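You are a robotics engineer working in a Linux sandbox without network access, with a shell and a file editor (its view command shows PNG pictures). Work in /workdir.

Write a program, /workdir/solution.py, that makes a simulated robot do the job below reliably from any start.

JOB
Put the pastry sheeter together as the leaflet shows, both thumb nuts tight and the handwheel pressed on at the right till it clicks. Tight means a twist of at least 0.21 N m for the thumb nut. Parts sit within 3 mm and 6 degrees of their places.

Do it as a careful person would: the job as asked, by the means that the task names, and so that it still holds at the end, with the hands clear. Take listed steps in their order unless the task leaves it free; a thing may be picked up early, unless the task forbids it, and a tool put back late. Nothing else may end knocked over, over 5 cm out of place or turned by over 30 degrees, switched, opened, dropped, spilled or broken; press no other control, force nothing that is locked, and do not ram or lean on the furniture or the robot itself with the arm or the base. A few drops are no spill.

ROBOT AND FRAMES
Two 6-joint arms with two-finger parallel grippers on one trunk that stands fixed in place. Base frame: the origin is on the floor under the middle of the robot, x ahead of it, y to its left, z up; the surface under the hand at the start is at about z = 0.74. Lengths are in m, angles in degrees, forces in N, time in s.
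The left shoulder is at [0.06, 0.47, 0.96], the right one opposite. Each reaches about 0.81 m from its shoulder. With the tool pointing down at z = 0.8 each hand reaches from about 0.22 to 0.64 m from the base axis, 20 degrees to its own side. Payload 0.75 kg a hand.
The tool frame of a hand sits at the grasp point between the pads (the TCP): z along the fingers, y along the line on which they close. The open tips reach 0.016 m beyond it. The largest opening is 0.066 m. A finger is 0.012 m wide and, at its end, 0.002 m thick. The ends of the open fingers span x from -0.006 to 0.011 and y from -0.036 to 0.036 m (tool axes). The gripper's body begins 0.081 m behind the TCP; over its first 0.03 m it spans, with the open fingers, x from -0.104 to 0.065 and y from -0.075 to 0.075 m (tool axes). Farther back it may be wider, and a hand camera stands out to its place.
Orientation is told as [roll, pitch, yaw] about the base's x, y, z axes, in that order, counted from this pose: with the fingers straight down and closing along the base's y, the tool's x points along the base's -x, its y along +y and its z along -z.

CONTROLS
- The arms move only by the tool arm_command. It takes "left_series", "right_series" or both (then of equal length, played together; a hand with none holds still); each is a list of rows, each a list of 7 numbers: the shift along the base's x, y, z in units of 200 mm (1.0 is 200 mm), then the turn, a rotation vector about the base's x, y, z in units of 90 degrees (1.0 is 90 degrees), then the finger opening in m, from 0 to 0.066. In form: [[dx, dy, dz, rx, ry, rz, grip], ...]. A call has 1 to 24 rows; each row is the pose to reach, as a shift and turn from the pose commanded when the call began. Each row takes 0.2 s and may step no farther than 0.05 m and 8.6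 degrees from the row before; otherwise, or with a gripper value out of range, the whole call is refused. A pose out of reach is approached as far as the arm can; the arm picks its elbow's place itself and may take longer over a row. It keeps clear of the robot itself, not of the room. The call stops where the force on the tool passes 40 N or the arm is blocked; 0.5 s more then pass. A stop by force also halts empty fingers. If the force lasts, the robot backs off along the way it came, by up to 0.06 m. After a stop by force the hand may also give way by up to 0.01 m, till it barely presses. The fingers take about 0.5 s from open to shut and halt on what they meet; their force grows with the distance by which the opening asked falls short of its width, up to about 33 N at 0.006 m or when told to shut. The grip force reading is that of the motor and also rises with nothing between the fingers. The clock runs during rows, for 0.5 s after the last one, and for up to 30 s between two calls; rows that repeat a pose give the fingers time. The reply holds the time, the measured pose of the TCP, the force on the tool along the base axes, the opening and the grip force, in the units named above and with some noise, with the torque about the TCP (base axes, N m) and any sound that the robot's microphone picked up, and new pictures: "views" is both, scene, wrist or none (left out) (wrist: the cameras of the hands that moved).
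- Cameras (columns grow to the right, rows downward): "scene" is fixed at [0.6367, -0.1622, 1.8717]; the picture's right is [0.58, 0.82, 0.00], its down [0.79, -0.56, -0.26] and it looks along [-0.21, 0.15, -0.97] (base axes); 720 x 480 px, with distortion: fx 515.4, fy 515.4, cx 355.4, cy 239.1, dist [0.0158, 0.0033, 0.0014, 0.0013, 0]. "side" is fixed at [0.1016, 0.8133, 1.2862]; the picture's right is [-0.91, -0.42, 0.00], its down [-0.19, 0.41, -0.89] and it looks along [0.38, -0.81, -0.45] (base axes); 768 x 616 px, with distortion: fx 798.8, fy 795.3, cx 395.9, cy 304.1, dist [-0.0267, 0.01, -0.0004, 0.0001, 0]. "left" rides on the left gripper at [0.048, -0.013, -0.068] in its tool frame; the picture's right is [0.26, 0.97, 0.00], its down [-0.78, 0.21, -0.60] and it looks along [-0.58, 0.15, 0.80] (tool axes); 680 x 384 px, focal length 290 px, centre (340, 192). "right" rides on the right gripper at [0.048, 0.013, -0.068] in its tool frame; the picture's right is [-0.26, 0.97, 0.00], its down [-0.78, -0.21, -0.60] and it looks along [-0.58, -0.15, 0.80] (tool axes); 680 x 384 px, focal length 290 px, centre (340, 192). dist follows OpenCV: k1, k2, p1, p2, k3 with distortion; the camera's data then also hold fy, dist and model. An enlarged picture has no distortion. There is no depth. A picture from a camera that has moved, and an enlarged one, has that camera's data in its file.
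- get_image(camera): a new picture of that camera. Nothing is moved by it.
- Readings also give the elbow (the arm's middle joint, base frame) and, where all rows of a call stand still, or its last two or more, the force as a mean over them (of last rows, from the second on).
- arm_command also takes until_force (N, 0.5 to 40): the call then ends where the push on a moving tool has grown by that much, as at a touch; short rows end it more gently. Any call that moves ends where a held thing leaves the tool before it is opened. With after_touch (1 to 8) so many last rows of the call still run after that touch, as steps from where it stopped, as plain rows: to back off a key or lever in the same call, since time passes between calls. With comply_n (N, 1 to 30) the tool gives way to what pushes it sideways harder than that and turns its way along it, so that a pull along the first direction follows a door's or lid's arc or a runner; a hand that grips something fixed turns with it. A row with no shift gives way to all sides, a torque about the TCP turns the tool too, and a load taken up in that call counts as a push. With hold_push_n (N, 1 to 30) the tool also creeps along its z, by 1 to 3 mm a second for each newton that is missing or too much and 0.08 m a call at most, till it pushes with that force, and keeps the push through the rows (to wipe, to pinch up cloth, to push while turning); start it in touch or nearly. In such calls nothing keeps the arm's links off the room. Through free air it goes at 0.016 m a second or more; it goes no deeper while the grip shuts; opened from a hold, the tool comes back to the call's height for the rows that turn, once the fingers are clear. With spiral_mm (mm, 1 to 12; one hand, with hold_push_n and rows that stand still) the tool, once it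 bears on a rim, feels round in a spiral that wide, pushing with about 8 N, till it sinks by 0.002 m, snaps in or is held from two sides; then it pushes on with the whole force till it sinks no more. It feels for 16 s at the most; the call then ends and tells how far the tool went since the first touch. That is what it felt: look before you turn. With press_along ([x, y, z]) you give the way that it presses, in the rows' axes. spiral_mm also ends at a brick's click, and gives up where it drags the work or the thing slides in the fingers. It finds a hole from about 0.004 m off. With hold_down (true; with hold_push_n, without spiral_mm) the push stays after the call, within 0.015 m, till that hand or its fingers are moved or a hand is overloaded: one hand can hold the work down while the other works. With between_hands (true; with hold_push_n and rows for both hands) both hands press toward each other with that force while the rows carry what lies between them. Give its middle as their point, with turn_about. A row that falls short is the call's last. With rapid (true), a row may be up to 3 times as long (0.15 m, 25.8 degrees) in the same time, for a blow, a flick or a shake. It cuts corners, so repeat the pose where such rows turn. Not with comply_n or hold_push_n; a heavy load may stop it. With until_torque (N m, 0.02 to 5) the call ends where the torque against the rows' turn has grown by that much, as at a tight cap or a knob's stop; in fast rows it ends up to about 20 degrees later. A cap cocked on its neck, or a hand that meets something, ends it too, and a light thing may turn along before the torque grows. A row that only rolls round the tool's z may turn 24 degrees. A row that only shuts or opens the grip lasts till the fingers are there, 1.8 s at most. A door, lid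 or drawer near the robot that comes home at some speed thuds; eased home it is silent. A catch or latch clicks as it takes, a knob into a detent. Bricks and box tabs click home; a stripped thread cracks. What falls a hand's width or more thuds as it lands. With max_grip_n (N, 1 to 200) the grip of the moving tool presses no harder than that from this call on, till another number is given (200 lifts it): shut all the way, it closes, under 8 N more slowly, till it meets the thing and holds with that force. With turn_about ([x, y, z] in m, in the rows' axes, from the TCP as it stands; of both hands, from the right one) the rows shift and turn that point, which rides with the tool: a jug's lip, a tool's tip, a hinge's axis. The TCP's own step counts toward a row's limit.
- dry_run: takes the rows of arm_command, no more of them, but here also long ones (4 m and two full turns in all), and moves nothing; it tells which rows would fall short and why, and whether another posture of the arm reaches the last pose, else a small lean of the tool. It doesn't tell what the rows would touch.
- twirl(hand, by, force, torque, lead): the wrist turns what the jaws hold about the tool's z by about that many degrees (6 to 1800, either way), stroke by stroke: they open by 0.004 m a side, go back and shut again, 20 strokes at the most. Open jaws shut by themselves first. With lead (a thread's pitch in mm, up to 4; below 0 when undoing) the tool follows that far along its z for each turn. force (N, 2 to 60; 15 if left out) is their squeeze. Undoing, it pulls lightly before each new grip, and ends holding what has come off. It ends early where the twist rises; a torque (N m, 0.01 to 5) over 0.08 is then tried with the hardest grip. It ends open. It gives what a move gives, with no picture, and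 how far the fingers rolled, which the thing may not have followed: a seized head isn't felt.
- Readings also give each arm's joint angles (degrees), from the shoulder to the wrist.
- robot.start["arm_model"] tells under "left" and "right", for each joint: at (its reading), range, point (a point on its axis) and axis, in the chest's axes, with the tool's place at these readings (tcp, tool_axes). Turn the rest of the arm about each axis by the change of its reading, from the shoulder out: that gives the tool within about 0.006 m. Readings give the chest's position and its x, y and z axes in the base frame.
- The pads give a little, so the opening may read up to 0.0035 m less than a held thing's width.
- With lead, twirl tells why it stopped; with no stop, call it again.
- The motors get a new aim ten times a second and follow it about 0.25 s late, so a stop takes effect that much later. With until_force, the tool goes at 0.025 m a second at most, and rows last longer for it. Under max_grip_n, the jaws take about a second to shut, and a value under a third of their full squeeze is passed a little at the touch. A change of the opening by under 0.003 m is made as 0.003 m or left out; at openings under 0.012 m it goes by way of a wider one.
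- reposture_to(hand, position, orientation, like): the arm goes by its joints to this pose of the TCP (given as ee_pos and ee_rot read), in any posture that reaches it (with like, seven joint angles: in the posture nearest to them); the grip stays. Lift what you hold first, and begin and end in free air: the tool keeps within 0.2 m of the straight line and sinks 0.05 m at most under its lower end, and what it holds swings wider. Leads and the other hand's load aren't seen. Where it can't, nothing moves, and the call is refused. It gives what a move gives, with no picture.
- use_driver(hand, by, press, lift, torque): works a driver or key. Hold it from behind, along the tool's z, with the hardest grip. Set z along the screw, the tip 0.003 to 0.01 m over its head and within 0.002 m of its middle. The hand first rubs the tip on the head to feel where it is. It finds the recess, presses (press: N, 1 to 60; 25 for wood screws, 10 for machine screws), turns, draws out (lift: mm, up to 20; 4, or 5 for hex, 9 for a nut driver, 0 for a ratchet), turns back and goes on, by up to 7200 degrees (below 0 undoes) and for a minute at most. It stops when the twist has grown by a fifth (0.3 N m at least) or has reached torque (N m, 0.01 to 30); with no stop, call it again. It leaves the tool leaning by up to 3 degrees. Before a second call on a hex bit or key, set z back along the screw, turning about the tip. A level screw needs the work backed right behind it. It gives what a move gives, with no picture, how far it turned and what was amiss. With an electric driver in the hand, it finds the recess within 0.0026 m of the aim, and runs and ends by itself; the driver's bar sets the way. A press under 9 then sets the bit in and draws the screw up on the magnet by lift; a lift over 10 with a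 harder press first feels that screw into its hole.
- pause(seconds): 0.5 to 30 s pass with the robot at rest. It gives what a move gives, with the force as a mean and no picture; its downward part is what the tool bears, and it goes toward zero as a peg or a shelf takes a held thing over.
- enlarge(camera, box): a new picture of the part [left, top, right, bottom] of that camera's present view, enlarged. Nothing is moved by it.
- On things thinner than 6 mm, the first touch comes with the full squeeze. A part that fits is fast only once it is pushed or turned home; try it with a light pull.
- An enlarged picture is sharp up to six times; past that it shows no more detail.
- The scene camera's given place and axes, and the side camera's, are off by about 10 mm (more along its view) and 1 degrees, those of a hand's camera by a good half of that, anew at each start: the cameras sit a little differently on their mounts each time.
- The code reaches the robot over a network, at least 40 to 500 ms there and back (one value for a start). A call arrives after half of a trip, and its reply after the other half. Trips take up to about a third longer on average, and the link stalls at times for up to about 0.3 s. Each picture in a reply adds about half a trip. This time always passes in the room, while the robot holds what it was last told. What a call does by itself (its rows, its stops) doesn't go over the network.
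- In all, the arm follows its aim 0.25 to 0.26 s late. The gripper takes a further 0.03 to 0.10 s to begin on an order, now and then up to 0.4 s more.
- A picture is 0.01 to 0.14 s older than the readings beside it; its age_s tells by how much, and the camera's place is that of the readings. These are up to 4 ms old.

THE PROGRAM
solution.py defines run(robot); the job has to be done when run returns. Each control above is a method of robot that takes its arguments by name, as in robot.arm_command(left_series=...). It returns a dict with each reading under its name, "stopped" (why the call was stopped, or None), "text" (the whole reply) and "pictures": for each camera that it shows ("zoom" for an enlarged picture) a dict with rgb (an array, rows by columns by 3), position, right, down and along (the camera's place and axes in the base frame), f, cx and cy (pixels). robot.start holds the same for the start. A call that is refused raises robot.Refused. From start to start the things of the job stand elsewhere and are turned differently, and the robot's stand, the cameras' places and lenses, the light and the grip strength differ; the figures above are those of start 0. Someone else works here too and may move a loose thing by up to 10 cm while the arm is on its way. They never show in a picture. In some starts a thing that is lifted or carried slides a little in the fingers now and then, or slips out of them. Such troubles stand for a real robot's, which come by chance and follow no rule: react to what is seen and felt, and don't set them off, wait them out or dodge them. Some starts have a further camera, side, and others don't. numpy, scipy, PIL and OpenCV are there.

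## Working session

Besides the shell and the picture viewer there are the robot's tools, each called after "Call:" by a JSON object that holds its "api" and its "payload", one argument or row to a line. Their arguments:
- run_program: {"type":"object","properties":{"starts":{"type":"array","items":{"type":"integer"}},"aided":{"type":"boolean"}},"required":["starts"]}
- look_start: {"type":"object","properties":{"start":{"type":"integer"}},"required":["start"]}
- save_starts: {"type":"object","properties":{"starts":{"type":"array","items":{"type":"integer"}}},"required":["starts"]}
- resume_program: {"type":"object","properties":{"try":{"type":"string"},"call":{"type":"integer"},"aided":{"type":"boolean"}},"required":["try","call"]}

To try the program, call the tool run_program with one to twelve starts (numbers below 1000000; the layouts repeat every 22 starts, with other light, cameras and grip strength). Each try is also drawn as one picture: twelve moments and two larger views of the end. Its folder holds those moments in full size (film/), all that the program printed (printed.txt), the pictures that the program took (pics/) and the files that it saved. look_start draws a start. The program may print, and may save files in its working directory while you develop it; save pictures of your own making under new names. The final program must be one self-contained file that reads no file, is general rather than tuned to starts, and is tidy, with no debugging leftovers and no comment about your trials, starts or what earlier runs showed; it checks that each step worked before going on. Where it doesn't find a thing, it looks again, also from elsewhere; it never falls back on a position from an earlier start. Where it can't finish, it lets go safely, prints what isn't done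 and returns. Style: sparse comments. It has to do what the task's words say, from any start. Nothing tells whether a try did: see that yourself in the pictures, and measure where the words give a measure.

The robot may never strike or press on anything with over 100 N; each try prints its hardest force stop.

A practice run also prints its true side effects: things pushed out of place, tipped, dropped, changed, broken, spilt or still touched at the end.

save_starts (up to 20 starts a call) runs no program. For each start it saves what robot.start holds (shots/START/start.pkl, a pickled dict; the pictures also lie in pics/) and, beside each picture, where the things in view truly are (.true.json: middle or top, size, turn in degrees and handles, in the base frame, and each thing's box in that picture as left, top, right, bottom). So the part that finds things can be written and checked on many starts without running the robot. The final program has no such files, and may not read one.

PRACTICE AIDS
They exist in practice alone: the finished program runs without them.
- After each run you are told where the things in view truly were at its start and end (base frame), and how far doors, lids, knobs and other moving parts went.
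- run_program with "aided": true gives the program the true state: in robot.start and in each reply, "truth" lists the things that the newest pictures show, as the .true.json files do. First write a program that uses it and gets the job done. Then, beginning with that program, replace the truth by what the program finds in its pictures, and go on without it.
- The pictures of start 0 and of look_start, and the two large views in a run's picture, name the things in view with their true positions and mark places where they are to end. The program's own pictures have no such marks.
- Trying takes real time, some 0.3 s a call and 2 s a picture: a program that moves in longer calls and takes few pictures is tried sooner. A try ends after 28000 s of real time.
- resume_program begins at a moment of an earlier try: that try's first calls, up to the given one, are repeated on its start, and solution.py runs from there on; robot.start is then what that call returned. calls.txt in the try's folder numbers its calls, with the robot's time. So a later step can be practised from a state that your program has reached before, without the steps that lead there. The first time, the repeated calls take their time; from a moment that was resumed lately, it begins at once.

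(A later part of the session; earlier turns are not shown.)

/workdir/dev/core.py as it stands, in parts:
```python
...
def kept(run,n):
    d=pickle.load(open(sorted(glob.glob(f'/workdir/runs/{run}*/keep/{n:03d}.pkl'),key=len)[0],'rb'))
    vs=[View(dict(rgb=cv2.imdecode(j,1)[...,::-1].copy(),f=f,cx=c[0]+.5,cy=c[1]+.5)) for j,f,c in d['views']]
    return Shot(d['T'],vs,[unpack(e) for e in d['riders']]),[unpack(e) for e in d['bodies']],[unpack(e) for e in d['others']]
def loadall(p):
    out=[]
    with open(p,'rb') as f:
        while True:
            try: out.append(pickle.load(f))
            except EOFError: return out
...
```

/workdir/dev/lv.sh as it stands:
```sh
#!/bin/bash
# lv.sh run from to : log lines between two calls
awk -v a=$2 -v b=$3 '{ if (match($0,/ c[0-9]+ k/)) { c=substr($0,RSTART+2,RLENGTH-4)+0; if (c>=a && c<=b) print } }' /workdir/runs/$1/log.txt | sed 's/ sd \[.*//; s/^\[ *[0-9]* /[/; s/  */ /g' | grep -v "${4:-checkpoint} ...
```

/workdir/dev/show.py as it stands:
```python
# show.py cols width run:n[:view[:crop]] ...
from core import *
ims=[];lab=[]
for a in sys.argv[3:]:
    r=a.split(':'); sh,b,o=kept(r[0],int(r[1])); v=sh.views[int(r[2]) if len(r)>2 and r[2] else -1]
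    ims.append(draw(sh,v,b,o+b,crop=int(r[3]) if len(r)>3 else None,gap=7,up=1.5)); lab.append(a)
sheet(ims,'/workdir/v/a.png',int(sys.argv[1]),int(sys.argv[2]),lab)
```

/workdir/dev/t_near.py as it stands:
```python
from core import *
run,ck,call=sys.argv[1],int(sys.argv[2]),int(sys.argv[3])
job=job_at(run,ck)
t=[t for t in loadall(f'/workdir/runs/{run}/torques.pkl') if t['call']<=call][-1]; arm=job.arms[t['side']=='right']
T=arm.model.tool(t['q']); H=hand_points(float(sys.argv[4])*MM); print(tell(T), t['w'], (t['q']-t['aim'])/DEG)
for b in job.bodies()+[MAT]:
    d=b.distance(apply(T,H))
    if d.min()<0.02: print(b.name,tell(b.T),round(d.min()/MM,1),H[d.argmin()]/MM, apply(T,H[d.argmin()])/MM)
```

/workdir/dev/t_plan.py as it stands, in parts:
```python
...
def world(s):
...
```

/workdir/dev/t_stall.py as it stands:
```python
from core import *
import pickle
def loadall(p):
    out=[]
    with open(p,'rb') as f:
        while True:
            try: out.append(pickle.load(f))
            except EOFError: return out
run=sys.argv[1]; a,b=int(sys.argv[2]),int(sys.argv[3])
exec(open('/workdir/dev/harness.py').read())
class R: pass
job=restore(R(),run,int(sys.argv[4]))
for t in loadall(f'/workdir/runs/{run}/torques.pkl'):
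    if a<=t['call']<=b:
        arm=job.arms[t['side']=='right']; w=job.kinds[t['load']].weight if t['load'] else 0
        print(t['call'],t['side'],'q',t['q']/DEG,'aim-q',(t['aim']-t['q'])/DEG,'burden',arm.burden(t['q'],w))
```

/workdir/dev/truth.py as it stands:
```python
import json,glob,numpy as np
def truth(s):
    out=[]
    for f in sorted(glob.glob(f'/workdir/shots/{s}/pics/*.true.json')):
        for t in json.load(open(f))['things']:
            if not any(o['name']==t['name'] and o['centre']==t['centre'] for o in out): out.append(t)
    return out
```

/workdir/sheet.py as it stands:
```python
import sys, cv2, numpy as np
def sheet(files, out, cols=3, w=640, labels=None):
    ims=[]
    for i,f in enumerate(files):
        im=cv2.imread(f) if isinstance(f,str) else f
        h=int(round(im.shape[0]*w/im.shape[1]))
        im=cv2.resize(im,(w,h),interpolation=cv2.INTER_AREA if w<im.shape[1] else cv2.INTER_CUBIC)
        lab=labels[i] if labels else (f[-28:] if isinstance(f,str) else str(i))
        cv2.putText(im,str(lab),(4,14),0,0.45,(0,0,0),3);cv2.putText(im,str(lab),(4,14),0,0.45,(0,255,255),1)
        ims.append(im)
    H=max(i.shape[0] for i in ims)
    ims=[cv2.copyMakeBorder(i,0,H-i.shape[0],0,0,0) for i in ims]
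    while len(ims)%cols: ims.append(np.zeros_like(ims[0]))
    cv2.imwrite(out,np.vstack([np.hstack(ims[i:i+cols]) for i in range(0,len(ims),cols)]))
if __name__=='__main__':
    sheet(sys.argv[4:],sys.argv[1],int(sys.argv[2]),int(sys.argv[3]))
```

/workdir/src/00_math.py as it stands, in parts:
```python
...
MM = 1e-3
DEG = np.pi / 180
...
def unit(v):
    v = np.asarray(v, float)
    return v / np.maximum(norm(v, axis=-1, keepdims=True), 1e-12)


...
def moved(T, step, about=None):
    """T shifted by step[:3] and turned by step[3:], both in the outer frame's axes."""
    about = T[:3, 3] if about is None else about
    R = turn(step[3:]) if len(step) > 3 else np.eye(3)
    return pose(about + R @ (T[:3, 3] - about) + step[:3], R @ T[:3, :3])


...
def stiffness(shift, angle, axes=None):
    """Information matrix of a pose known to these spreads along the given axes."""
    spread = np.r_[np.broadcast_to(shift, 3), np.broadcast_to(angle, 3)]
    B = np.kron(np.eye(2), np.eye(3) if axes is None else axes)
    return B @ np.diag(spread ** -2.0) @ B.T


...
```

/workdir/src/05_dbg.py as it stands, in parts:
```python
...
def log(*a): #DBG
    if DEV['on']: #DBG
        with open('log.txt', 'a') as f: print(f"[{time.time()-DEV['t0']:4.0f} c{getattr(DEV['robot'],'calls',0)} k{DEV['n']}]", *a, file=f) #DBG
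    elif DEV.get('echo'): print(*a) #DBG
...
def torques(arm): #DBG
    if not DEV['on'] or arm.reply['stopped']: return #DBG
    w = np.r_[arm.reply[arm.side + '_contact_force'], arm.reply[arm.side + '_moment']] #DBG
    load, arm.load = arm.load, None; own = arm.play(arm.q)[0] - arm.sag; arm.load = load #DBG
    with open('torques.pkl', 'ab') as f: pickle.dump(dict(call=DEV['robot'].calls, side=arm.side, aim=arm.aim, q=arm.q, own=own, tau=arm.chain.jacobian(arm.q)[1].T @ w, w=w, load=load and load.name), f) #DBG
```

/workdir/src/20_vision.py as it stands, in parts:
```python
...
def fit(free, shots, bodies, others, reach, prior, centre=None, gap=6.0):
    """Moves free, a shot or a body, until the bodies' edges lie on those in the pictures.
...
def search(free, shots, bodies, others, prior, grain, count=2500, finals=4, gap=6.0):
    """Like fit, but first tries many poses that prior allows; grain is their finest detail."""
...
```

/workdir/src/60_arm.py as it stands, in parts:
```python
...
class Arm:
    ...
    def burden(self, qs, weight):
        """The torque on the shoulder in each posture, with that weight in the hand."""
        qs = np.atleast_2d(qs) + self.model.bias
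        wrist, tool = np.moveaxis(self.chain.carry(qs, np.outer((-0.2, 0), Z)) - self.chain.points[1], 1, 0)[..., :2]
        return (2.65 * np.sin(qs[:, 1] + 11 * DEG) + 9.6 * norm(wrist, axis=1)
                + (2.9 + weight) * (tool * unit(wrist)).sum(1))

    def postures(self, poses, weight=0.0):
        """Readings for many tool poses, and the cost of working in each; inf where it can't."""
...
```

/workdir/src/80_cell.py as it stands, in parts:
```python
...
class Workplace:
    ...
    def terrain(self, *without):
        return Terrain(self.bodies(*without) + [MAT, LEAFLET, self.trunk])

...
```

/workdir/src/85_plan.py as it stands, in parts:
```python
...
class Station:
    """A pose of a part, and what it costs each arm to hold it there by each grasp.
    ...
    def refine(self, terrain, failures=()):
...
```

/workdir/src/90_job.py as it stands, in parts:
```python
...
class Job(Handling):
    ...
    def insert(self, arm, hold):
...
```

View /workdir/runs/032_start73/film.png

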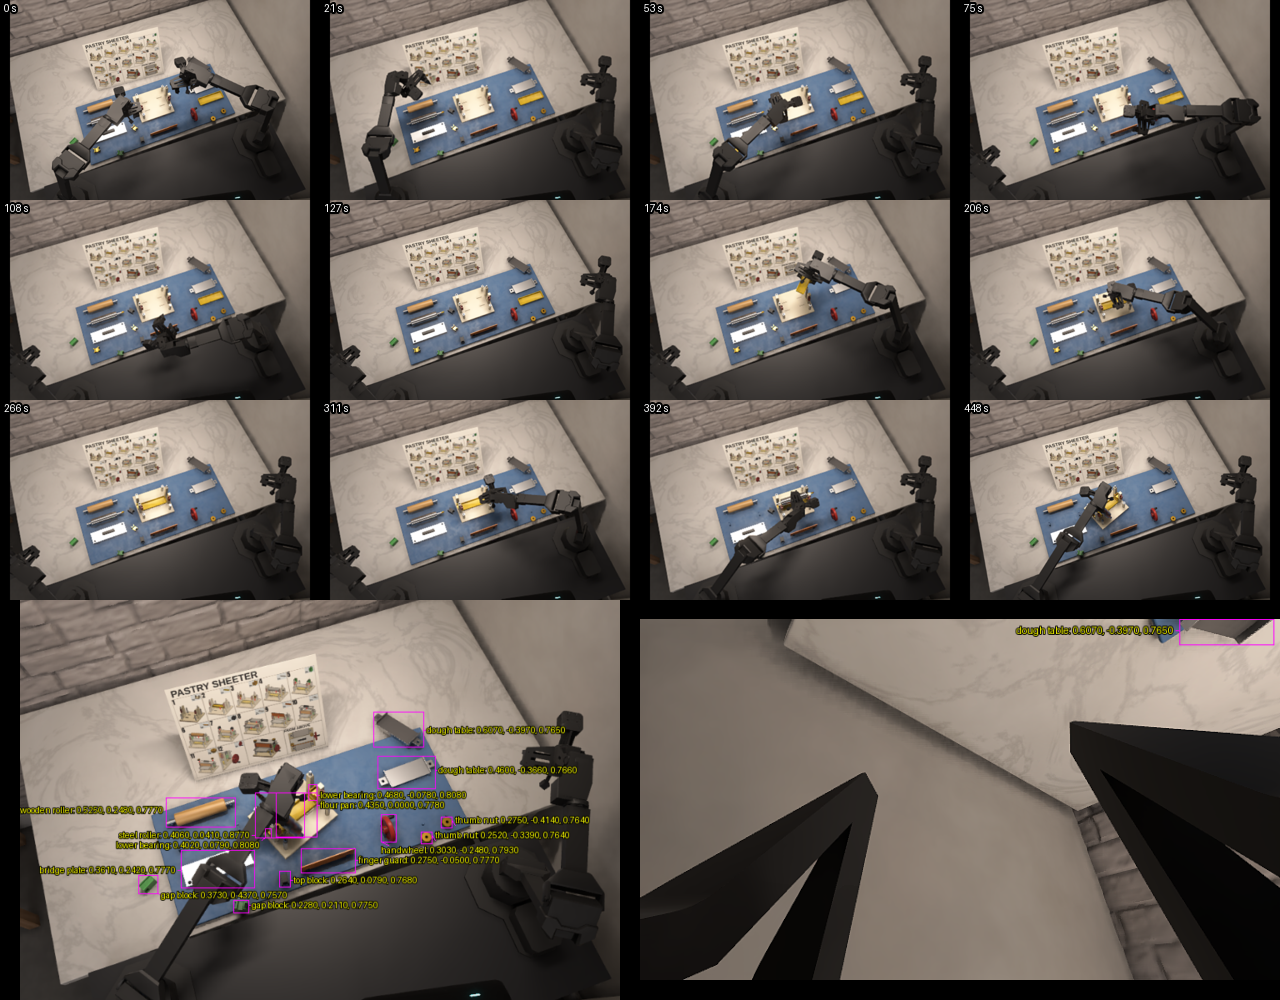

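```bash
cd /workdir/dev; python3 t_near.py 032_start73 175 189 37; python3 t_stall.py 032_start73 176 200 175 | cut -c1-170; python3 - <<'E'
import sys; sys.path.insert(0,'.')
from core import *
for t in loadall('/workdir/runs/032_start73/torques.pkl'):
    if 178<=t['call']<=193: print(t['call'],t['w'],t['tau'])
E
echo; ./lv.sh 032_start80 255 390 'checkpoint\|sight\|sheeter\|==\|above\|feel' 150 | head -50
```

```text
p=[ -0.6 -18.2  82.6] r=[99.  90.4 27.1] [-13.5   19.7   15.4    0.22  -0.09   0.4 ] [-0.15 -0.8   0.46  0.05  1.11  0.64]
frame p=[0. 0. 0.] r=[0. 0. 0.] 11.6 [ 59.56  13.89 -81.67] [-37.72  61.48 134.36]
177 left q [ 63.41  39.52  61.76 -43.86  46.02  -7.85] aim-q [ 0.01 -1.43 -0.55 -0.5  -0.19 -0.26] burden [12.1]
178 left q [ 63.4   43.19  61.36 -43.4   46.19  -8.54] aim-q [ 0.02 -1.69 -0.14 -0.95 -0.32  0.44] burden [12.28]
182 left q [ 63.45  49.24  65.77 -52.32  39.51   3.77] aim-q [ 0.02 -1.04 -0.24 -0.67 -0.55 -0.08] burden [12.41]
185 left q [ 63.48  50.05  65.85 -53.63  38.32   5.42] aim-q [ 0.05 -0.6  -0.77 -0.47  0.11 -0.43] burden [12.45]
188 left q [ 63.43  50.75  65.46 -55.42  38.3    7.71] aim-q [ 0.11  0.38 -0.92 -0.16 -0.69 -0.83] burden [12.49]
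189 left q [ 63.5   50.85  65.45 -55.95  38.41   8.  ] aim-q [ 0.15  0.8  -0.46 -0.05 -1.11 -0.64] burden [12.49]
190 left q [ 63.63  50.99  65.57 -57.19  38.37   9.12] aim-q [-0.1   1.41 -0.6   0.29 -1.47 -0.56] burden [12.49]
191 left q [ 63.51  51.52  65.26 -58.27  37.63  10.28] aim-q [-0.11  1.81 -0.86  0.82 -1.14 -0.66] burden [12.54]
192 left q [ 63.51  51.53  64.68 -56.27  38.83   7.85] aim-q [ 0.01 -5.41 -0.75 -0.4  -0.01 -0.38] burden [12.53]
193 left q [ 63.49  51.53  64.35 -55.75  39.06   7.18] aim-q [ 0.03 -5.69 -0.46 -0.63 -0.08 -0.08] burden [12.54]
178 [-4.2   7.2  -3.7  -0.08  0.05  0.  ] [-0.48  2.62  3.18  0.69  1.5   0.07]
182 [ 1.2  -1.7  -1.5   0.06  0.07  0.23] [-0.23  0.82  0.11  0.15 -0.03  0.13]
185 [-1.7   1.6   0.5  -0.01  0.04  0.24] [ 0.06 -0.05  0.4   0.25  0.38  0.18]
188 [-14.3   22.4   10.8   -0.17   0.12  -0.04] [-0.85 -3.91  2.81  0.54  3.19  0.12]
189 [-13.5   19.7   15.4    0.22  -0.09   0.4 ] [-0.69 -6.97  0.58 -0.1   3.21  0.09]
190 [-14.9   19.4   18.2    0.26  -0.04   0.45] [ 0.12 -8.68 -0.33 -0.19  3.08  0.1 ]
191 [-16.3   24.8   21.8    0.2   -0.09   0.33] [ -1.08 -10.43  -0.38  -0.42   3.8    0.05]
192 [  2.6   -3.4  -13.6   -0.27  -0.01  -0.18] [ 0.09  8.07  3.79  1.04 -0.54  0.07]
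193 [  2.1   -4.9  -12.7   -0.24   0.    -0.21] [ 0.96  7.4   3.2   0.97 -0.86  0.03]

[c255 k80] adrift [ 0.59 0.3 -0.06 -0.39 -0.2 0.66]
[c258 k80] recheck steel roller 0.78 0.78 n 306 p=[ 9.4 289.1 19. ] r=[-0.2 0. -0.3] by [ 0.24 -0.21 -3.11]
[c258 k81] plan steel roller: left g71 w38 cost 20.8 via 1 [7.6, 3.6, 0.8, 0.1] tilt [33, 15] open 50 rel 0 p=[-169. 137. 19.] r=[ 0. 0. 30.]
[c261 k81] recheck steel roller 0.83 0.83 n 233 p=[ 10.1 287.6 18.9] r=[-0.1 0. -0.2] by [ 0.65 -1.47 -0.09]
[c267 k82] at grasp [-0.47 3.09 -2.87 0.42 0.47 -0.22]
[c267 k82] shut 43.0 of 37.5 force 0.1 [-0.47 3.09 -2.87 0.42 0.47 -0.22]
[c269 k82] TROUBLE the fingers missed the steel roller
[c270 k83] plan steel roller: left g85 w38 cost 23.3 via 1 [10.7, 0.7, 0.8, 0.1] tilt [33, 30] open 50 rel 0 p=[-169. 137. 19.] r=[ 0. 0. 30.]
[c270 k83] plan steel roller: left g70 w38 cost 22.4 via 1 [11.6, 0.6, 0.8, 0.7] tilt [33, 15] open 50 rel 0 p=[-185. 183. 19.] r=[0. 0. 0.]
[c274 k83] recheck steel roller 0.80 0.80 n 289 p=[ 9.6 288.1 18.4] r=[-0.2 0. -0.4] by [-0.45 0.45 -0.46]
[c276 k84] at grasp [ 0.09 -2. -0.53 0.03 -0.09 -0.16]
[c277 k84] shut 37.2 of 37.5 force 32.8 [ 0.43 -2.13 -0.23 -0.07 -0.17 -0.11]
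[c279 k84] ! arm_command stopped in row 3 (left hand): the arm was blocked; the commanded pose is now the measured one []
[c279 k84] TROUBLE the left arm was stopped: stopped in row 3 (left hand): the arm was blocked; the commanded pose is now the measured one
[c283 k86] plan steel roller: left g98 w38 cost 8.8 via 1 [0.7, 0.8, 0.1] tilt [30] open 50 rel 0 p=[-169. 137. 19.] r=[ 0. 0. 30.]
[c287 k86] adrift [ 0.39 -0.36 -1.55 -4.71 0.24 3.82]
[c288 k86] TROUBLE the left arm fell short
[c290 k88] plan steel roller: left g98 w38 cost 8.8 via 1 [0.8, 0.8, 0.1] tilt [30] open 50 rel 0 p=[-169. 137. 19.] r=[ 0. 0. 30.]
[c294 k89] adrift [ 0.3 0.68 -0.86 -0.86 0.46 0.96]
[c296 k89] set down [ 1.15 -1.89 -2.47 -0.29 -0.36 -0.02]
[c300 k90] plan steel roller: right g8 w37 cost 1.0 via 0 [0.7, 0.1] tilt [0, 0] open 50 rel 1 
[c307 k90] recheck steel roller 0.79 0.79 n 277 p=[-166.3 133.8 17.4] r=[-0.2 -0. 30.2] by [ 1.59 -1.18 -1.61]
[c309 k91] at grasp [ 0.38 -1.06 -0.02 -0.17 0.04 0.18]
[c310 k91] shut 37.0 of 37.0 force 33.0 [ 0.5 -1.14 -0.21 -0.12 -0.05 0.19]
[c313 k93] plan steel roller: right g98 w37 cost 0.1 via 0 [0.1] tilt [0] open 50 rel 1 
[c326 k100] peck [ 0.66 -0.43 16.48 -0.19 -0.19 -0.16]
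[c329 k102] down 0 [ 0.94 0.49 5.11 0.24 -0.09 -0.23]
[c330 k102] down 5 [ 1.18 0.59 4.89 0.64 -0.59 -0.22]
[c331 k102] down 12 [ 1.36 0.73 4.9 0.64 -0.59 -0.22]
[c332 k102] down 20 [ 1.79 0.95 4.63 0.94 -0.89 -0.32]
[c336 k103] inspect steel roller 0.67 n 267 [-0.19 -1.67 3.67 3.29 -0. -0.01]
[c337 k104] adrift [-0.15 -0.21 -0.39 0.62 0.16 -1.24]
[c340 k105] inspect steel roller 0.63 n 714 [ 0.27 0.23 6.62 4.21 -0. -0.23]
[c344 k107] inspect steel roller 0.68 n 1059 [ 0.34 0.24 6.5 4.17 -0. -0.25]
[c344 k108] TROUBLE the steel roller does not sit right
[c345 k109] plan steel roller: right g7 w37 cost 1.2 via 0 [0.2, 0.8] tilt [6, 45] open 50 rel 1 
[c349 k109] recheck steel roller 0.82 0.82 n 263 p=[ 0.3 0.1 66.8] r=[ 4.3 -19.8 -1. ] by [-0.04 -0.1 -0.08]
[c351 k110] at grasp [-0.85 -0.38 0.73 -0.19 0.02 0.1 ]
[c352 k110] shut 37.2 of 37.0 force 33.4 [-0.56 -0.3 0.24 -0.19 -0.08 0.09]
[c356 k113] plan steel roller: right g98 w37 cost 0.8 via 0 [0.8] tilt [45] open 50 rel 1 
[c365 k119] peck [ 0.77 0. 15.91 -0.11 -0.02 -0.21]
[c368 k121] down 0 [ 2.09 1.01 8.32 0.8 -0.44 -0.69]
[c369 k121] down 5 [ 1.89 0.46 5.23 1.96 -0.61 -1.72]
[c370 k121] down 12 [ 3.01 0.69 4.48 1.93 -1.17 -1.53]
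[c371 k121] down 20 [ 5.88 1.97 2.64 2.56 -2.03 -2.17]
[c372 k121] TROUBLE the steel roller sticks on the way in
[c372 k121] plan steel roller aside: right g98 w37 cost 7.0 via 1 [0.0, 0.0] tilt [0] open 50 rel 0 p=[ -29. -338. 19.] r=[ 0. 0. 30.]
[c373 k121] ! arm_command stopped in row 6 (right hand): the arm was blocked; the commanded pose is now the measured one []
[c376 k123] plan steel roller aside: right g98 w37 cost 7.4 via 1 [0.2, 0.0] tilt [8] open 50 rel 0 p=[ -29. -338. 19.] r=[ 0. 0. 30.]
[c378 k123] adrift [ 0.52 -0.94 -0.98 0.8 1.44 0.65]
```

```bash
cd /workdir/dev; grep -n "bearing" ../runs/032_start80/log.txt | grep -v "==\|plan" | cut -c1-170 | head -20; cut -d' ' -f1-8 plan_new.txt | tail -13; cat > t1.py <<'E'
from t_plan import *
for s in range(22):
    w=world(s); seat=w.seats[3]; k=seat.kind; part=[p for p in w.parts if p.kind is k][0]; out=[]
    for T,st in ((k.holder,None),(seat.T,seat)):
        g=Station(k,T,k.grasps,w.arms,st).refine(w.terrain(part))
        for i,a in enumerate(w.arms):
            ok=np.isfinite(g.strain[i])
            if ok.any():
                b=a.burden(a.postures(g.tools[ok])[0],4.8); j=g.strain[i][ok].argmin(); out.append(f'{a.side[0]} min {b.min():.1f} best {b[j]:.1f}/{g.strain[i][ok][j]:.0f}')
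        out.append('|')
    print(s,*out,flush=True)
E
python3 t1.py
```

```text
30:[ 146 c69 k28]  examine scene [-156. -356.    8.] [('lower bearing', 0.26), ('thumb nut', 0.77)] p=[-155.6 -355.    -0. ] r=[-0.   0.2 -0. ]
31:[ 150 c70 k29]  examine scene [-64. 162.   8.] [('lower bearing', 0.63), ('thumb nut', 0.32)] p=[-63.8 159.4  -0.2] r=[ 0.1  0.1 66.1]
32:[ 154 c71 k30]  examine scene [-188.  376.    8.] [('lower bearing', 0.67), ('thumb nut', 0.34)] p=[-188.6  374.7   -0.3] r=[ 0.6  0.1 58.2]
68:[ 358 c140 k49]  recheck lower bearing 0.75 0.00 n 316 p=[-189.3  376.2   -4. ] r=[ 0.7 -0.  58.1] by [-0.69  1.53 -3.77]
71:[ 367 c143 k50]  recheck lower bearing 0.62 0.62 n 413 p=[-190.   374.2   24.1] r=[-87.2 157.2   4.1] by [-0.88 -1.45 -1.07]
86:[ 439 c166 k55]  recheck lower bearing 0.75 0.75 n 275 p=[-183.2  183.6   16.1] r=[ 68.8  70.  -69.2] by [ 0.66  0.97 -0.85]
89:[ 460 c172 k56]  recheck lower bearing 0.78 0.78 n 267 p=[-184.   156.6   13.8] r=[-68.9  69.4  70.3] by [-1.02  0.04 -2.16]
93:[ 475 c179 k57]  recheck lower bearing 0.72 0.72 n 246 p=[-183.2  183.5   16.2] r=[ 69.2  71.3 -68.9] by [ 1.   -0.28  1.41]
109:[ 530 c199 k63]  inspect left lower bearing 0.82 n 266 [ 0.01 -0.51 -0.21  0.05  0.66 -0.62] sd [0.99 0.04 0.25 0.14 0.42 0.1 ]
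114:[ 553 c206 k65]  recheck lower bearing 0.90 0.90 n 496 p=[-62.4 158.5  -2. ] r=[ 0.1  0.3 65.7] by [ 1.38 -0.92 -1.85]
129:[ 609 c230 k70]  recheck lower bearing 0.75 0.75 n 410 p=[-184.8  172.5   -0.4] r=[  0.1   0.  -89.6] by [-0.3   2.46 -0.37]
144:[ 661 c249 k76]  inspect right lower bearing 0.00 n 0 [0. 0. 0. 0. 0. 0.] sd [1. 1. 3. 2. 2. 2.]
146:[ 673 c253 k78]  inspect right lower bearing 0.78 n 455 [-0.95  1.25 -1.23  0.45  0.16  0.19] sd [0.14 0.27 0.21 0.22 0.16 0.18]
9 R8/33w3k14 LL17/30 LR11/45 L10/47 L2/30 LR9/30 L2/33
10 R8/33w3k14 L7/15 LR10/45 L2/47 L3/45 L6/45 L0/21
11 R6/31w3k7 L3/45 LR10/15 L14/47 L2/30 R2/30 L3/41
12 R1/7w45k7 LR10/45 LR10/15 LR9/15 LR8/15 R1/15 LR7/0
13 R6/31w3k7 L3/45 L6/45 L2/47 L1/15 L7/45 L0/21
14 R2/7w45k7 LR10/45 LR11/15 LR17/21 LR9/15 R1/15 LR20/15
15 R2/7w45k7 L3/45 R3/15 LR13/33 L4/45 LR8/0 L4/41
16 R6/31w3k7 LL14/15 L4/45 L1/33 L0/0 R6/15 L0/15
17 R4/17w3k7 LL11/45 LR11/15 L11/47 L2/30 R2/0 L3/41
18 R8/33w3k14 L2/45 LR11/45 L20/47 LL11/45 R2/30 L10/47
19 R5/20w3k14 L5/45 LR11/15 [gap [-53. 146.]->[-185. 
20 R1/7w45k7 LR10/45 LR10/15 [gap [-151.  117.]->[-135.
21 R3/7w45k7 LR11/45 R3/15 [top [-119.  120.]->[
0 l min 10.2 best 10.8/0 | l min 12.1 best 12.3/10 r min 11.5 best 11.5/5 |
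1 l min 9.7 best 10.6/0 | l min 12.3 best 12.3/9 |
2 l min 9.7 best 10.5/0 | r min 12.0 best 12.0/6 |
3 l min 10.6 best 10.9/1 | r min 10.0 best 10.7/0 |
4 l min 8.5 best 10.5/0 | r min 9.2 best 10.3/0 |
5 l min 7.6 best 9.3/0 | l min 11.5 best 11.5/5 r min 11.6 best 11.6/3 |
6 l min 7.5 best 9.3/0 | l min 11.3 best 11.3/4 r min 11.3 best 11.3/2 |
7 l min 8.0 best 9.7/0 | l min 12.3 best 12.3/10 r min 10.2 best 10.8/1 |
8 l min 9.7 best 10.6/0 | l min 12.7 best 12.8/14 r min 12.4 best 12.4/9 |
9 l min 8.7 best 10.4/0 | l min 12.3 best 12.3/9 r min 12.5 best 12.5/11 |
10 l min 7.2 best 8.9/0 | l min 10.5 best 10.5/1 r min 12.6 best 12.6/11 |
11 l min 9.4 best 10.3/0 | l min 12.7 best 12.7/13 r min 11.9 best 11.9/5 |
12 l min 8.7 best 10.5/0 | r min 9.2 best 10.2/0 |
13 l min 7.7 best 9.3/0 | l min 10.7 best 11.2/2 r min 12.0 best 12.0/6 |
14 l min 12.3 best 12.3/6 | r min 8.7 best 10.5/0 |
15 l min 8.5 best 10.5/0 | r min 10.3 best 10.8/1 |
16 l min 6.2 best 7.7/0 | l min 10.0 best 10.7/1 r min 12.0 best 12.0/6 |
17 l min 9.7 best 10.5/0 | l min 12.4 best 12.4/10 r min 11.2 best 11.2/3 |
18 l min 11.1 best 11.2/1 | l min 12.7 best 12.7/14 r min 12.4 best 12.4/10 |
19 l min 10.6 best 10.9/1 | r min 11.6 best 11.6/3 |
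20 l min 11.9 best 11.9/4 | r min 9.5 best 10.7/0 |
21 l min 10.6 best 11.0/1 | r min 10.4 best 10.9/1 |
```

```bash
cd /workdir/dev; ./lv.sh 032_start80 138 200 'checkpoint\|sight\|sheeter\|==\|above\|at grasp\|adrift' 130 | head -40; python3 show.py 3 500 032_start80:50:1 032_start80:52:1 032_start80:56:1 032_start80:57:1 032_start80:59:1 032_start80:64:1
```

```text
[c140 k49] recheck lower bearing 0.75 0.00 n 316 p=[-189.3 376.2 -4. ] r=[ 0.7 -0. 58.1] by [-0.69 1.53 -3.77]
[c140 k49] identify 0.60 rank 1.31 vs 0.00 p=[-189. 375.8 25.2] r=[ 87.1 -156.7 -3.9]
[c140 k50] plan left lower bearing: left g55 w21 cost 10.7 via 1 [0.4, 0.4, 0.5, 2.2] tilt [44, 45] open 34 rel 0 p=[-185. 183.4 1
[c143 k50] recheck lower bearing 0.62 0.62 n 413 p=[-190. 374.2 24.1] r=[-87.2 157.2 4.1] by [-0.88 -1.45 -1.07]
[c143 k50] identify 0.60 rank 1.41 vs 1.46 p=[-189.7 374.6 24.8] r=[ 86.9 -156.9 -3. ]
[c146 k51] shut 20.2 of 20.7 force 33.4 [-0.99 0.5 0.49 -0.07 -0.14 0.21]
[c149 k51] feel 0.60 n 636 slip 8 [ 0.64 -0.03 -1.35 1.23 1.16 0.79] sway [0. 0. 0. 0. 0. 0.]
[c150 k53] plan left lower bearing: left g240 w21 cost 10.2 via 1 [0.4, 0.5, 2.2] tilt [46] open 34 rel 0 p=[-185. 183.4 17. ] r=[
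[c154 k53] feel 0.62 n 629 slip 8 [-0.03 0.08 -0. 0.09 0.04 0.07] sway [0. 0. 0. 0. 0. 0.]
[c157 k54] set down [ 1.27 -0.66 -0.92 -0.41 -0.02 0.17]
[c161 k55] plan left lower bearing: right g32 w21 cost 2.8 via 0 [0.5, 2.2] tilt [30, 60] open 34 rel 2 
[c166 k55] recheck lower bearing 0.75 0.75 n 275 p=[-183.2 183.6 16.1] r=[ 68.8 70. -69.2] by [ 0.66 0.97 -0.85]
[c166 k55] identify 0.79 rank 1.74 vs 1.66 p=[-183. 156.6 16.1] r=[-69.3 69.3 70. ]
[c166 k56] plan left lower bearing: left g63 w21 cost 9.6 via 1 [0.0, 0.0, 0.6, 1.8] tilt [15, 15] open 34 rel 0 p=[-148.4 206.7 1
[c172 k56] recheck lower bearing 0.78 0.78 n 267 p=[-184. 156.6 13.8] r=[-68.9 69.4 70.3] by [-1.02 0.04 -2.16]
[c172 k56] identify 0.78 rank 1.77 vs 1.71 p=[-184.2 183.8 14.9] r=[ 69.9 71.4 -68.8]
[c172 k57] plan left lower bearing: right g32 w21 cost 2.9 via 0 [0.6, 2.2] tilt [32, 60] open 34 rel 2 
[c179 k57] recheck lower bearing 0.72 0.72 n 246 p=[-183.2 183.5 16.2] r=[ 69.2 71.3 -68.9] by [ 1. -0.28 1.41]
[c179 k57] identify 0.75 rank 1.69 vs 1.56 p=[-182.7 183.3 16.3] r=[ 69.3 69.2 -68.5]
[c182 k58] shut 20.2 of 20.7 force 32.5 [ 0.52 0.52 -0.98 0.1 -0.27 0.27]
[c185 k58] feel 0.77 n 547 slip 1 [ 0.6 -0.24 1.22 0.08 -0.31 -0.6 ] sway [0. 0. 0. 0. 0. 0.]
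[c186 k60] plan left lower bearing: right g240 w21 cost 2.2 via 0 [2.2] tilt [60] open 34 rel 2 
[c190 k61] feel 0.67 n 315 slip 8 [-0.04 0.05 -0.04 -0.05 0.02 0.02] sway [0. 0. 0. 0. 0. 0.]
[c193 k62] peck [ 0.68 0. 88.72 0.11 0.04 0.1 ]
[c194 k62] down 0 [ 0.94 -0.04 1.05 0.01 0.13 0.14]
[c199 k63] inspect left lower bearing 0.82 n 266 [ 0.01 -0.51 -0.21 0.05 0.66 -0.62]
[c200 k65] plan right lower bearing: left g220 w34 cost 11.1 via 1 [0.8, 0.2, 0.2, 2.1] tilt [30, 30] open 47 rel 0 p=[-185. 170. 
```

View /workdir/v/a.png

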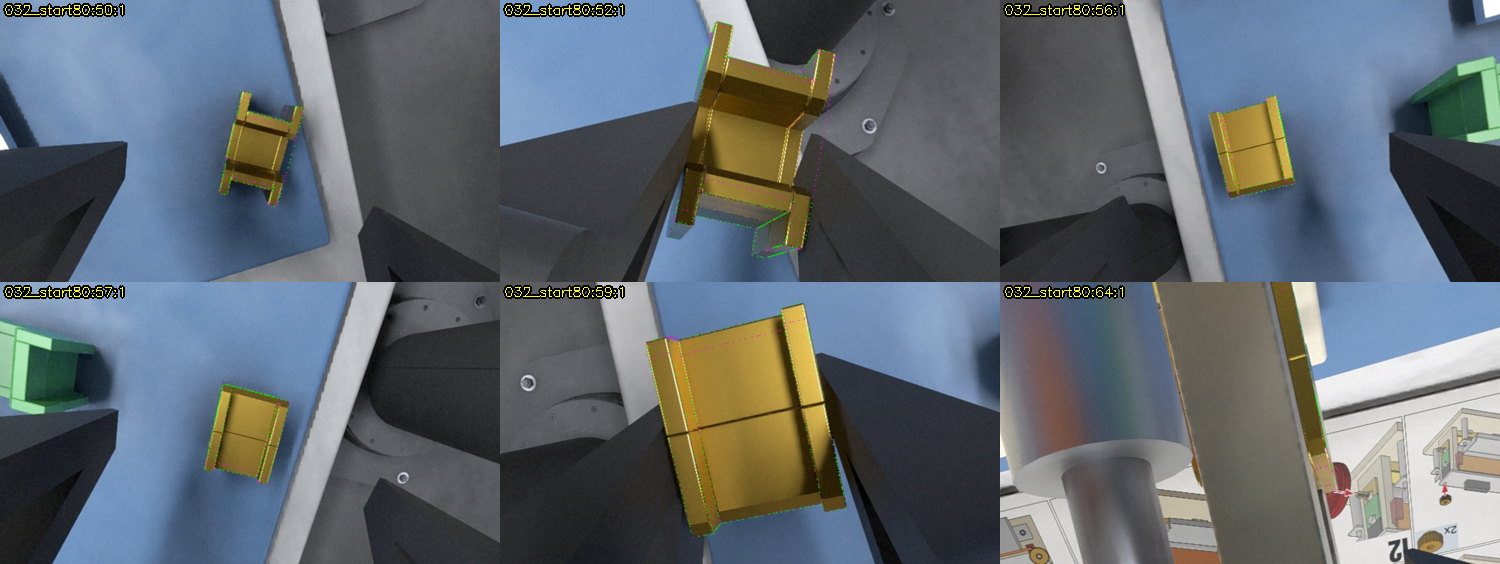

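```bash
cd /workdir/dev; cat > t_flip.py <<'E'
from core import *
import re
rows={}
for f in sorted(glob.glob('/workdir/runs/032_*/log.txt')):
    run=f.split('/')[-2]
    for l in open(f):
        m=re.search(r' k(\d+)\]  (recheck|inspect) .*(bearing|block|nut) ',l)
        if not m: continue
        n=int(m.group(1))+1; sh,(p,),o=kept(run,n); T=p.T.copy()
        if m.group(2)=='inspect' or (p.T[2,2]>0.8 and abs(unit(sh.T[:3,3]-p.centre)@T[:3,1])<0.3 and n%3): continue
        r=[]
        for A in (T,moved(T,np.r_[0,0,0,T[:3,1]*np.pi],p.centre)):
            p.T=A; fit(p,[sh],[p],o,1.5*MM,stiffness(2*MM,3*DEG),gap=4); r.append(fit(p,[sh],[p],o,0.6*MM,stiffness(2*MM,3*DEG),gap=4))
        d=unit(sh.T[:3,3]-p.centre)@T[:3,:3]
        rows.setdefault(p.name,[]).append((abs(d[1]),f'y{abs(d[1]):.1f}z{d[2]:.1f}:{r[0].score-r[1].score:+.2f}'+('' if T[2,2]>.8 else f'({run[9:]}:{n})')))
for k,v in rows.items(): print(k,*[x[1] for x in sorted(v)])
E
python3 t_flip.py
```

```text
lower bearing y0.0z0.6:+0.17 y0.1z1.0:+0.29 y0.1z0.7:+0.14 y0.1z-0.9:-0.12(80:51) y0.1z1.0:+0.23 y0.1z1.0:+0.20 y0.1z-1.0:-0.16(80:50) y0.1z0.1:-0.02(80:57) y0.1z-0.9:-0.21(78:57) y0.1z-0.9:-0.22(78:50) y0.1z-0.9:-0.15(78:55) y0.1z0.5:+0.12 y0.1z0.1:-0.05(80:58) y0.1z-0.1:+0.06(80:56) y0.1z-0.9:-0.15(78:52) y0.1z1.0:+0.25 y0.1z0.8:+0.04 y0.1z0.9:+0.09 y0.1z0.8:+0.13 y0.1z0.9:+0.19 y0.2z0.4:+0.18(71:82) y0.6z0.8:+0.47 y0.9z0.1:-0.00(79:64)
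gap block y0.1z0.9:+0.14 y0.1z0.8:+0.09 y0.2z0.9:+0.20 y0.4z0.9:+0.32 y0.6z0.8:+0.36
top block y0.1z0.7:+0.13 y0.1z1.0:+0.16 y0.1z0.9:+0.15 y0.1z0.8:+0.07 y0.1z0.5:+0.09 y0.1z0.9:+0.14 y1.0z-0.0:+0.02(66:135)
thumb nut y0.0z0.3:+0.12(76:200) y0.1z1.0:+0.40 y0.4z0.8:+0.42 y0.5z0.5:+0.53 y0.5z0.6:+0.37 y0.6z0.8:+0.38 y0.6z0.8:+0.39 y0.7z0.4:+0.52 y0.8z0.6:+0.39 y0.9z0.5:+0.48
```

```bash
cd /workdir/dev; ./lv.sh 032_start79 118 180 'checkpoint\|sight\|sheeter\|==\|above\|adrift\|  ! ' 170 | head -44; echo; ./lv.sh 032_start68 60 120 'checkpoint\|sight\|sheeter\|==\|above\|adrift\|  ! ' 170 | grep -i "pan\|table" | head -12
```

```text
[c120 k49] feel 0.87 n 787 slip 1 [-0.23 0.55 -0.13 0.3 -0.66 0.39] sway [0. 0. 0. 0. 0. 0.]
[c121 k51] plan left lower bearing: left g240 w21 cost 1.8 via 0 [1.8] tilt [44] open 34 rel 2 
[c125 k52] feel 0.76 n 480 slip 8 [ 0.01 0.02 0.11 -0.09 -0.02 0.11] sway [0. 0. 0. 0. 0. 0.]
[c127 k53] peck [ 1.09 0.18 87.21 0.41 -0.03 0.33]
[c128 k53] down 0 [ 0.38 0.14 1.93 0.39 -0.15 -0.25]
[c133 k54] inspect left lower bearing 0.84 n 211 [-0.22 0.27 -0.51 -0.1 0.67 -0.24]
[c134 k56] plan right lower bearing: left g31 w21 cost 5.8 via 0 [1.6, 4.2] tilt [44, 45] open 34 rel 2 
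[c138 k56] recheck lower bearing 0.79 0.79 n 427 p=[-185.8 370.6 -0.8] r=[-0.1 -0.1 32. ] by [-2.47 1.47 -0.43]
[c138 k56] identify 0.80 rank 1.98 vs 1.96 p=[-185.9 370.5 -0.8] r=[-0.2 -0. 32. ]
[c140 k57] at grasp [-0.16 0.65 1.6 0.06 -0.12 0.13]
[c141 k57] shut 20.2 of 20.7 force 31.1 [-0.56 0.46 1.41 0. -0.03 0.13]
[c144 k57] feel 0.21 n 269 slip 8 [-17.24 4.08 2.32 -0.7 -84.82 -2.02] sway [0. 0. 0. 0. 0. 0.]
[c144 k58] TROUBLE the lower bearing cannot be made out in the hand
[c146 k58] feel 0.20 n 375 slip 8 [-16.63 0.45 10.02 -0.19 -60.74 0.59] sway [0. 0. 0. 0. 0. 0.]
[c146 k59] TROUBLE the lower bearing cannot be made out in the hand
[c147 k60] plan right lower bearing: left g240 w21 cost 4.2 via 0 [4.2] tilt [45] open 34 rel 2 
[c148 k60] ! arm_command stopped in row 1 (left hand): the held thing left the tool; the commanded pose is now the measured one []
[c148 k60] TROUBLE the left arm was stopped: stopped in row 1 (left hand): the held thing left the tool; the commanded pose is now the measured one
[c154 k61] overview 0.71
[c155 k63] examine scene [-198. 372. 8.] [('lower bearing', 0.74)] p=[-196.2 371.1 -0.2] r=[ 0.9 -0.3 38.5]
[c155 k63] plan right lower bearing: left g31 w21 cost 5.9 via 0 [1.7, 4.2] tilt [44, 45] open 34 rel 2 
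[c158 k63] recheck lower bearing 0.00 0.00 n 426 p=[-196.7 370.8 -0.1] r=[ 1.2 -0.4 37.6] by [-0.52 -0.34 0.12]
[c158 k63] identify 0.06 rank 0.14 vs 0.01 p=[-230.9 376.6 1.3] r=[ 68.7 36.5 -37.4]
[c158 k64] TROUBLE the lower bearing is no longer where it was
[c163 k65] overview 0.71
[c164 k67] examine scene [-160. 326. 8.] [('lower bearing', 0.75)] p=[-161.5 325.6 -0.3] r=[ 0.7 -0.3 32. ]
[c164 k67] plan right lower bearing: left g31 w21 cost 5.9 via 0 [1.6, 4.2] tilt [45, 45] open 34 rel 2 
[c167 k67] recheck lower bearing 0.79 0.79 n 424 p=[-163.5 326.4 -0.9] r=[-0. -0.1 32.4] by [-2.01 0.96 -0.59]
[c167 k67] identify 0.79 rank 1.97 vs 1.96 p=[-163.5 326.4 -0.8] r=[-0.1 -0.1 32.4]
[c169 k68] at grasp [-0.62 0.81 -0.16 -0.4 0.28 0.31]
[c170 k68] shut 20.2 of 20.7 force 31.5 [-1.12 0.53 -0.46 -0.41 0.28 0.21]
[c171 k68] ! arm_command stopped in row 7 (left hand): the held thing left the tool; the commanded pose is now the measured one []
[c171 k68] TROUBLE the left arm was stopped: stopped in row 7 (left hand): the held thing left the tool; the commanded pose is now the measured one
[c171 k68] plan lower bearing aside: left g240 w21 cost 8.5 via 1 [1.2, 0.2] tilt [45] open 34 rel 0 p=[-130. 71.6 17. ] r=[-69.3 -69.3 -69.3]
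[c180 k68] END cpu 52 rss 298

[c60 k24] examine scene [ 118. -296. 8.] [('dough table', 0.45)] p=[ 190.4 -329.9 19.3] r=[-71.4 68.7 58.3]
[c61 k25] examine scene [-176. 122. 8.] [('dough table', 0.27)] p=[-227.6 118.2 13.1] r=[-0.1 92.6 -0.2]
[c62 k26] examine scene [ -66. -442. 8.] [('flour pan', 0.84)] p=[ -65.1 -419.7 0.2] r=[-0.7 -0.2 -4.2]
[c91 k35] examine right [ 116. -348. 8.] [('dough table', 0.35)] p=[ 126.5 -381.1 -0.5] r=[-0. -0.7 3.8]
[c91 k36] examine right [ 118. -404. 8.] [('dough table', 0.42)] p=[ 129.9 -380.2 0.1] r=[-0.6 1.6 4.4]
[c92 k37] examine right [ 118. -292. 8.] [('dough table', 0.29)] p=[ 128.4 -251.7 0.3] r=[ 0.4 0.4 177.5]
[c93 k38] plan flour pan: right g178 w3 cost 5.8 via 0 [0.2, 3.8] tilt [31, 31] open 16 rel 2 
[c95 k38] recheck flour pan 0.62 0.62 n 312 p=[ -66.4 -425. -1.5] r=[ 2.9 5.8 -4.6] by [-0.53 -5.82 -1.74]
[c95 k39] plan flour pan: right g178 w3 cost 5.8 via 0 [0.2, 3.8] tilt [28, 31] open 16 rel 2 
[c97 k39] recheck flour pan 0.55 0.55 n 311 p=[ -65.2 -425.3 -0.4] r=[ 3.8 3.1 -5.7] by [ 0.82 -0.42 1.14]
[c97 k40] TROUBLE the flour pan keeps eluding the hand
[c103 k41] recheck flour pan 0.86 0.86 n 180 p=[ -65.2 -423.1 17. ] r=[-178.3 5.9 -1.6] by [ 1.66 -0. 2.43]
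```

```bash
cd /workdir/dev; ./lv.sh 032_start68 103 120 'checkpoint\|sight\|sheeter\|==\|above\|adrift\|  ! ' 170 | head; python3 show.py 2 700 032_start68:39:0 032_start68:39:1 032_start68:42:0 032_start68:37:1
```

```text
[c103 k41] recheck flour pan 0.86 0.86 n 180 p=[ -65.2 -423.1 17. ] r=[-178.3 5.9 -1.6] by [ 1.66 -0. 2.43]
[c103 k42] TROUBLE no grasp takes the flour pan to its place
[c108 k43] recheck flour pan 0.90 0.90 n 179 p=[ -65.3 -423.1 17.1] r=[-178.8 6.1 -1.7] by [-0.1 -0.09 0.08]
[c108 k44] TROUBLE no grasp takes the flour pan to its place
[c113 k45] recheck flour pan 0.89 0.89 n 179 p=[ -65.2 -423. 17.3] r=[-178.8 6. -1.8] by [0.1 0.13 0.22]
[c113 k46] TROUBLE no grasp takes the flour pan to its place
[c118 k47] recheck flour pan 0.90 0.90 n 180 p=[ -65.3 -423.2 17.3] r=[-178.9 6.1 -1.9] by [-0.12 -0.22 0.02]
[c118 k48] TROUBLE no grasp takes the flour pan to its place
[c119 k48] END cpu 87 rss 262Traceback (most recent call last):
  File "/workdir/dev/show.py", line 5, in <module>
    r=a.split(':'); sh,b,o=kept(r[0],int(r[1])); v=sh.views[int(r[2]) if len(r)>2 and r[2] else -1]
                                                   ~~~~~~~~^^^^^^^^^^^^^^^^^^^^^^^^^^^^^^^^^^^^^^^^
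IndexError: list index out of range
```

View /workdir/v/a.png

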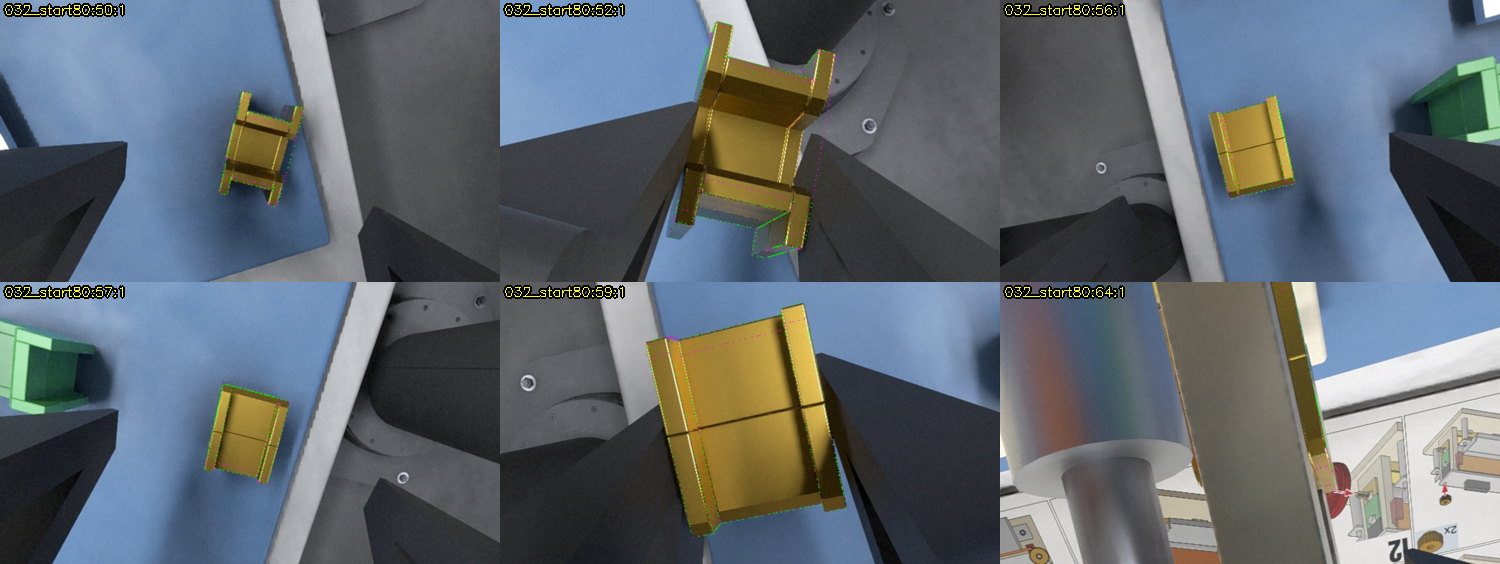

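```bash
cd /workdir/dev; grep "identify\|sight right" ../runs/032_start68/log.txt | cut -c1-150 | tail -11; python3 show.py 2 700 032_start68:39:0 032_start68:40:0 032_start68:42:0 032_start68:37
```

```text
[  70 c30 k7]   sight right wrong 46.7 score 0.70 n 809 [-1.71 25.66 -8.25 -1.19 -0.03 -2.14]
[  73 c32 k8]   sight right wrong 4.3 score 0.66 n 934 [-0.11 -0.62 -2.82 -0.25 -0.18  0.01]
[  81 c36 k9]   sight right wrong 15.1 score 0.69 n 1430 [ 9.1  -9.13  9.08  0.91 -1.39 -1.05]
[  87 c39 k10]   sight right wrong 4.7 score 0.64 n 1644 [ 2.1  -0.77 -2.1  -0.07  0.12  0.11]
[  92 c42 k11]   sight right wrong 1.2 score 0.62 n 1728 [-1.56 -0.    1.77 -0.07 -0.   -0.23]
[  98 c45 k12]   sight right wrong 1.0 score 0.69 n 1227 [-1.11  1.04 -0.92 -0.21 -0.03 -0.22]
[ 103 c48 k13]   sight right wrong 0.8 score 0.73 n 1289 [-0.79  0.17  1.19 -0.06  0.16 -0.13]
[ 218 c97 k39]    identify 0.84 rank 1.34 vs 1.29 p=[ -66.8 -423.    14.6] r=[-178.9    6.6   -1.5]
```

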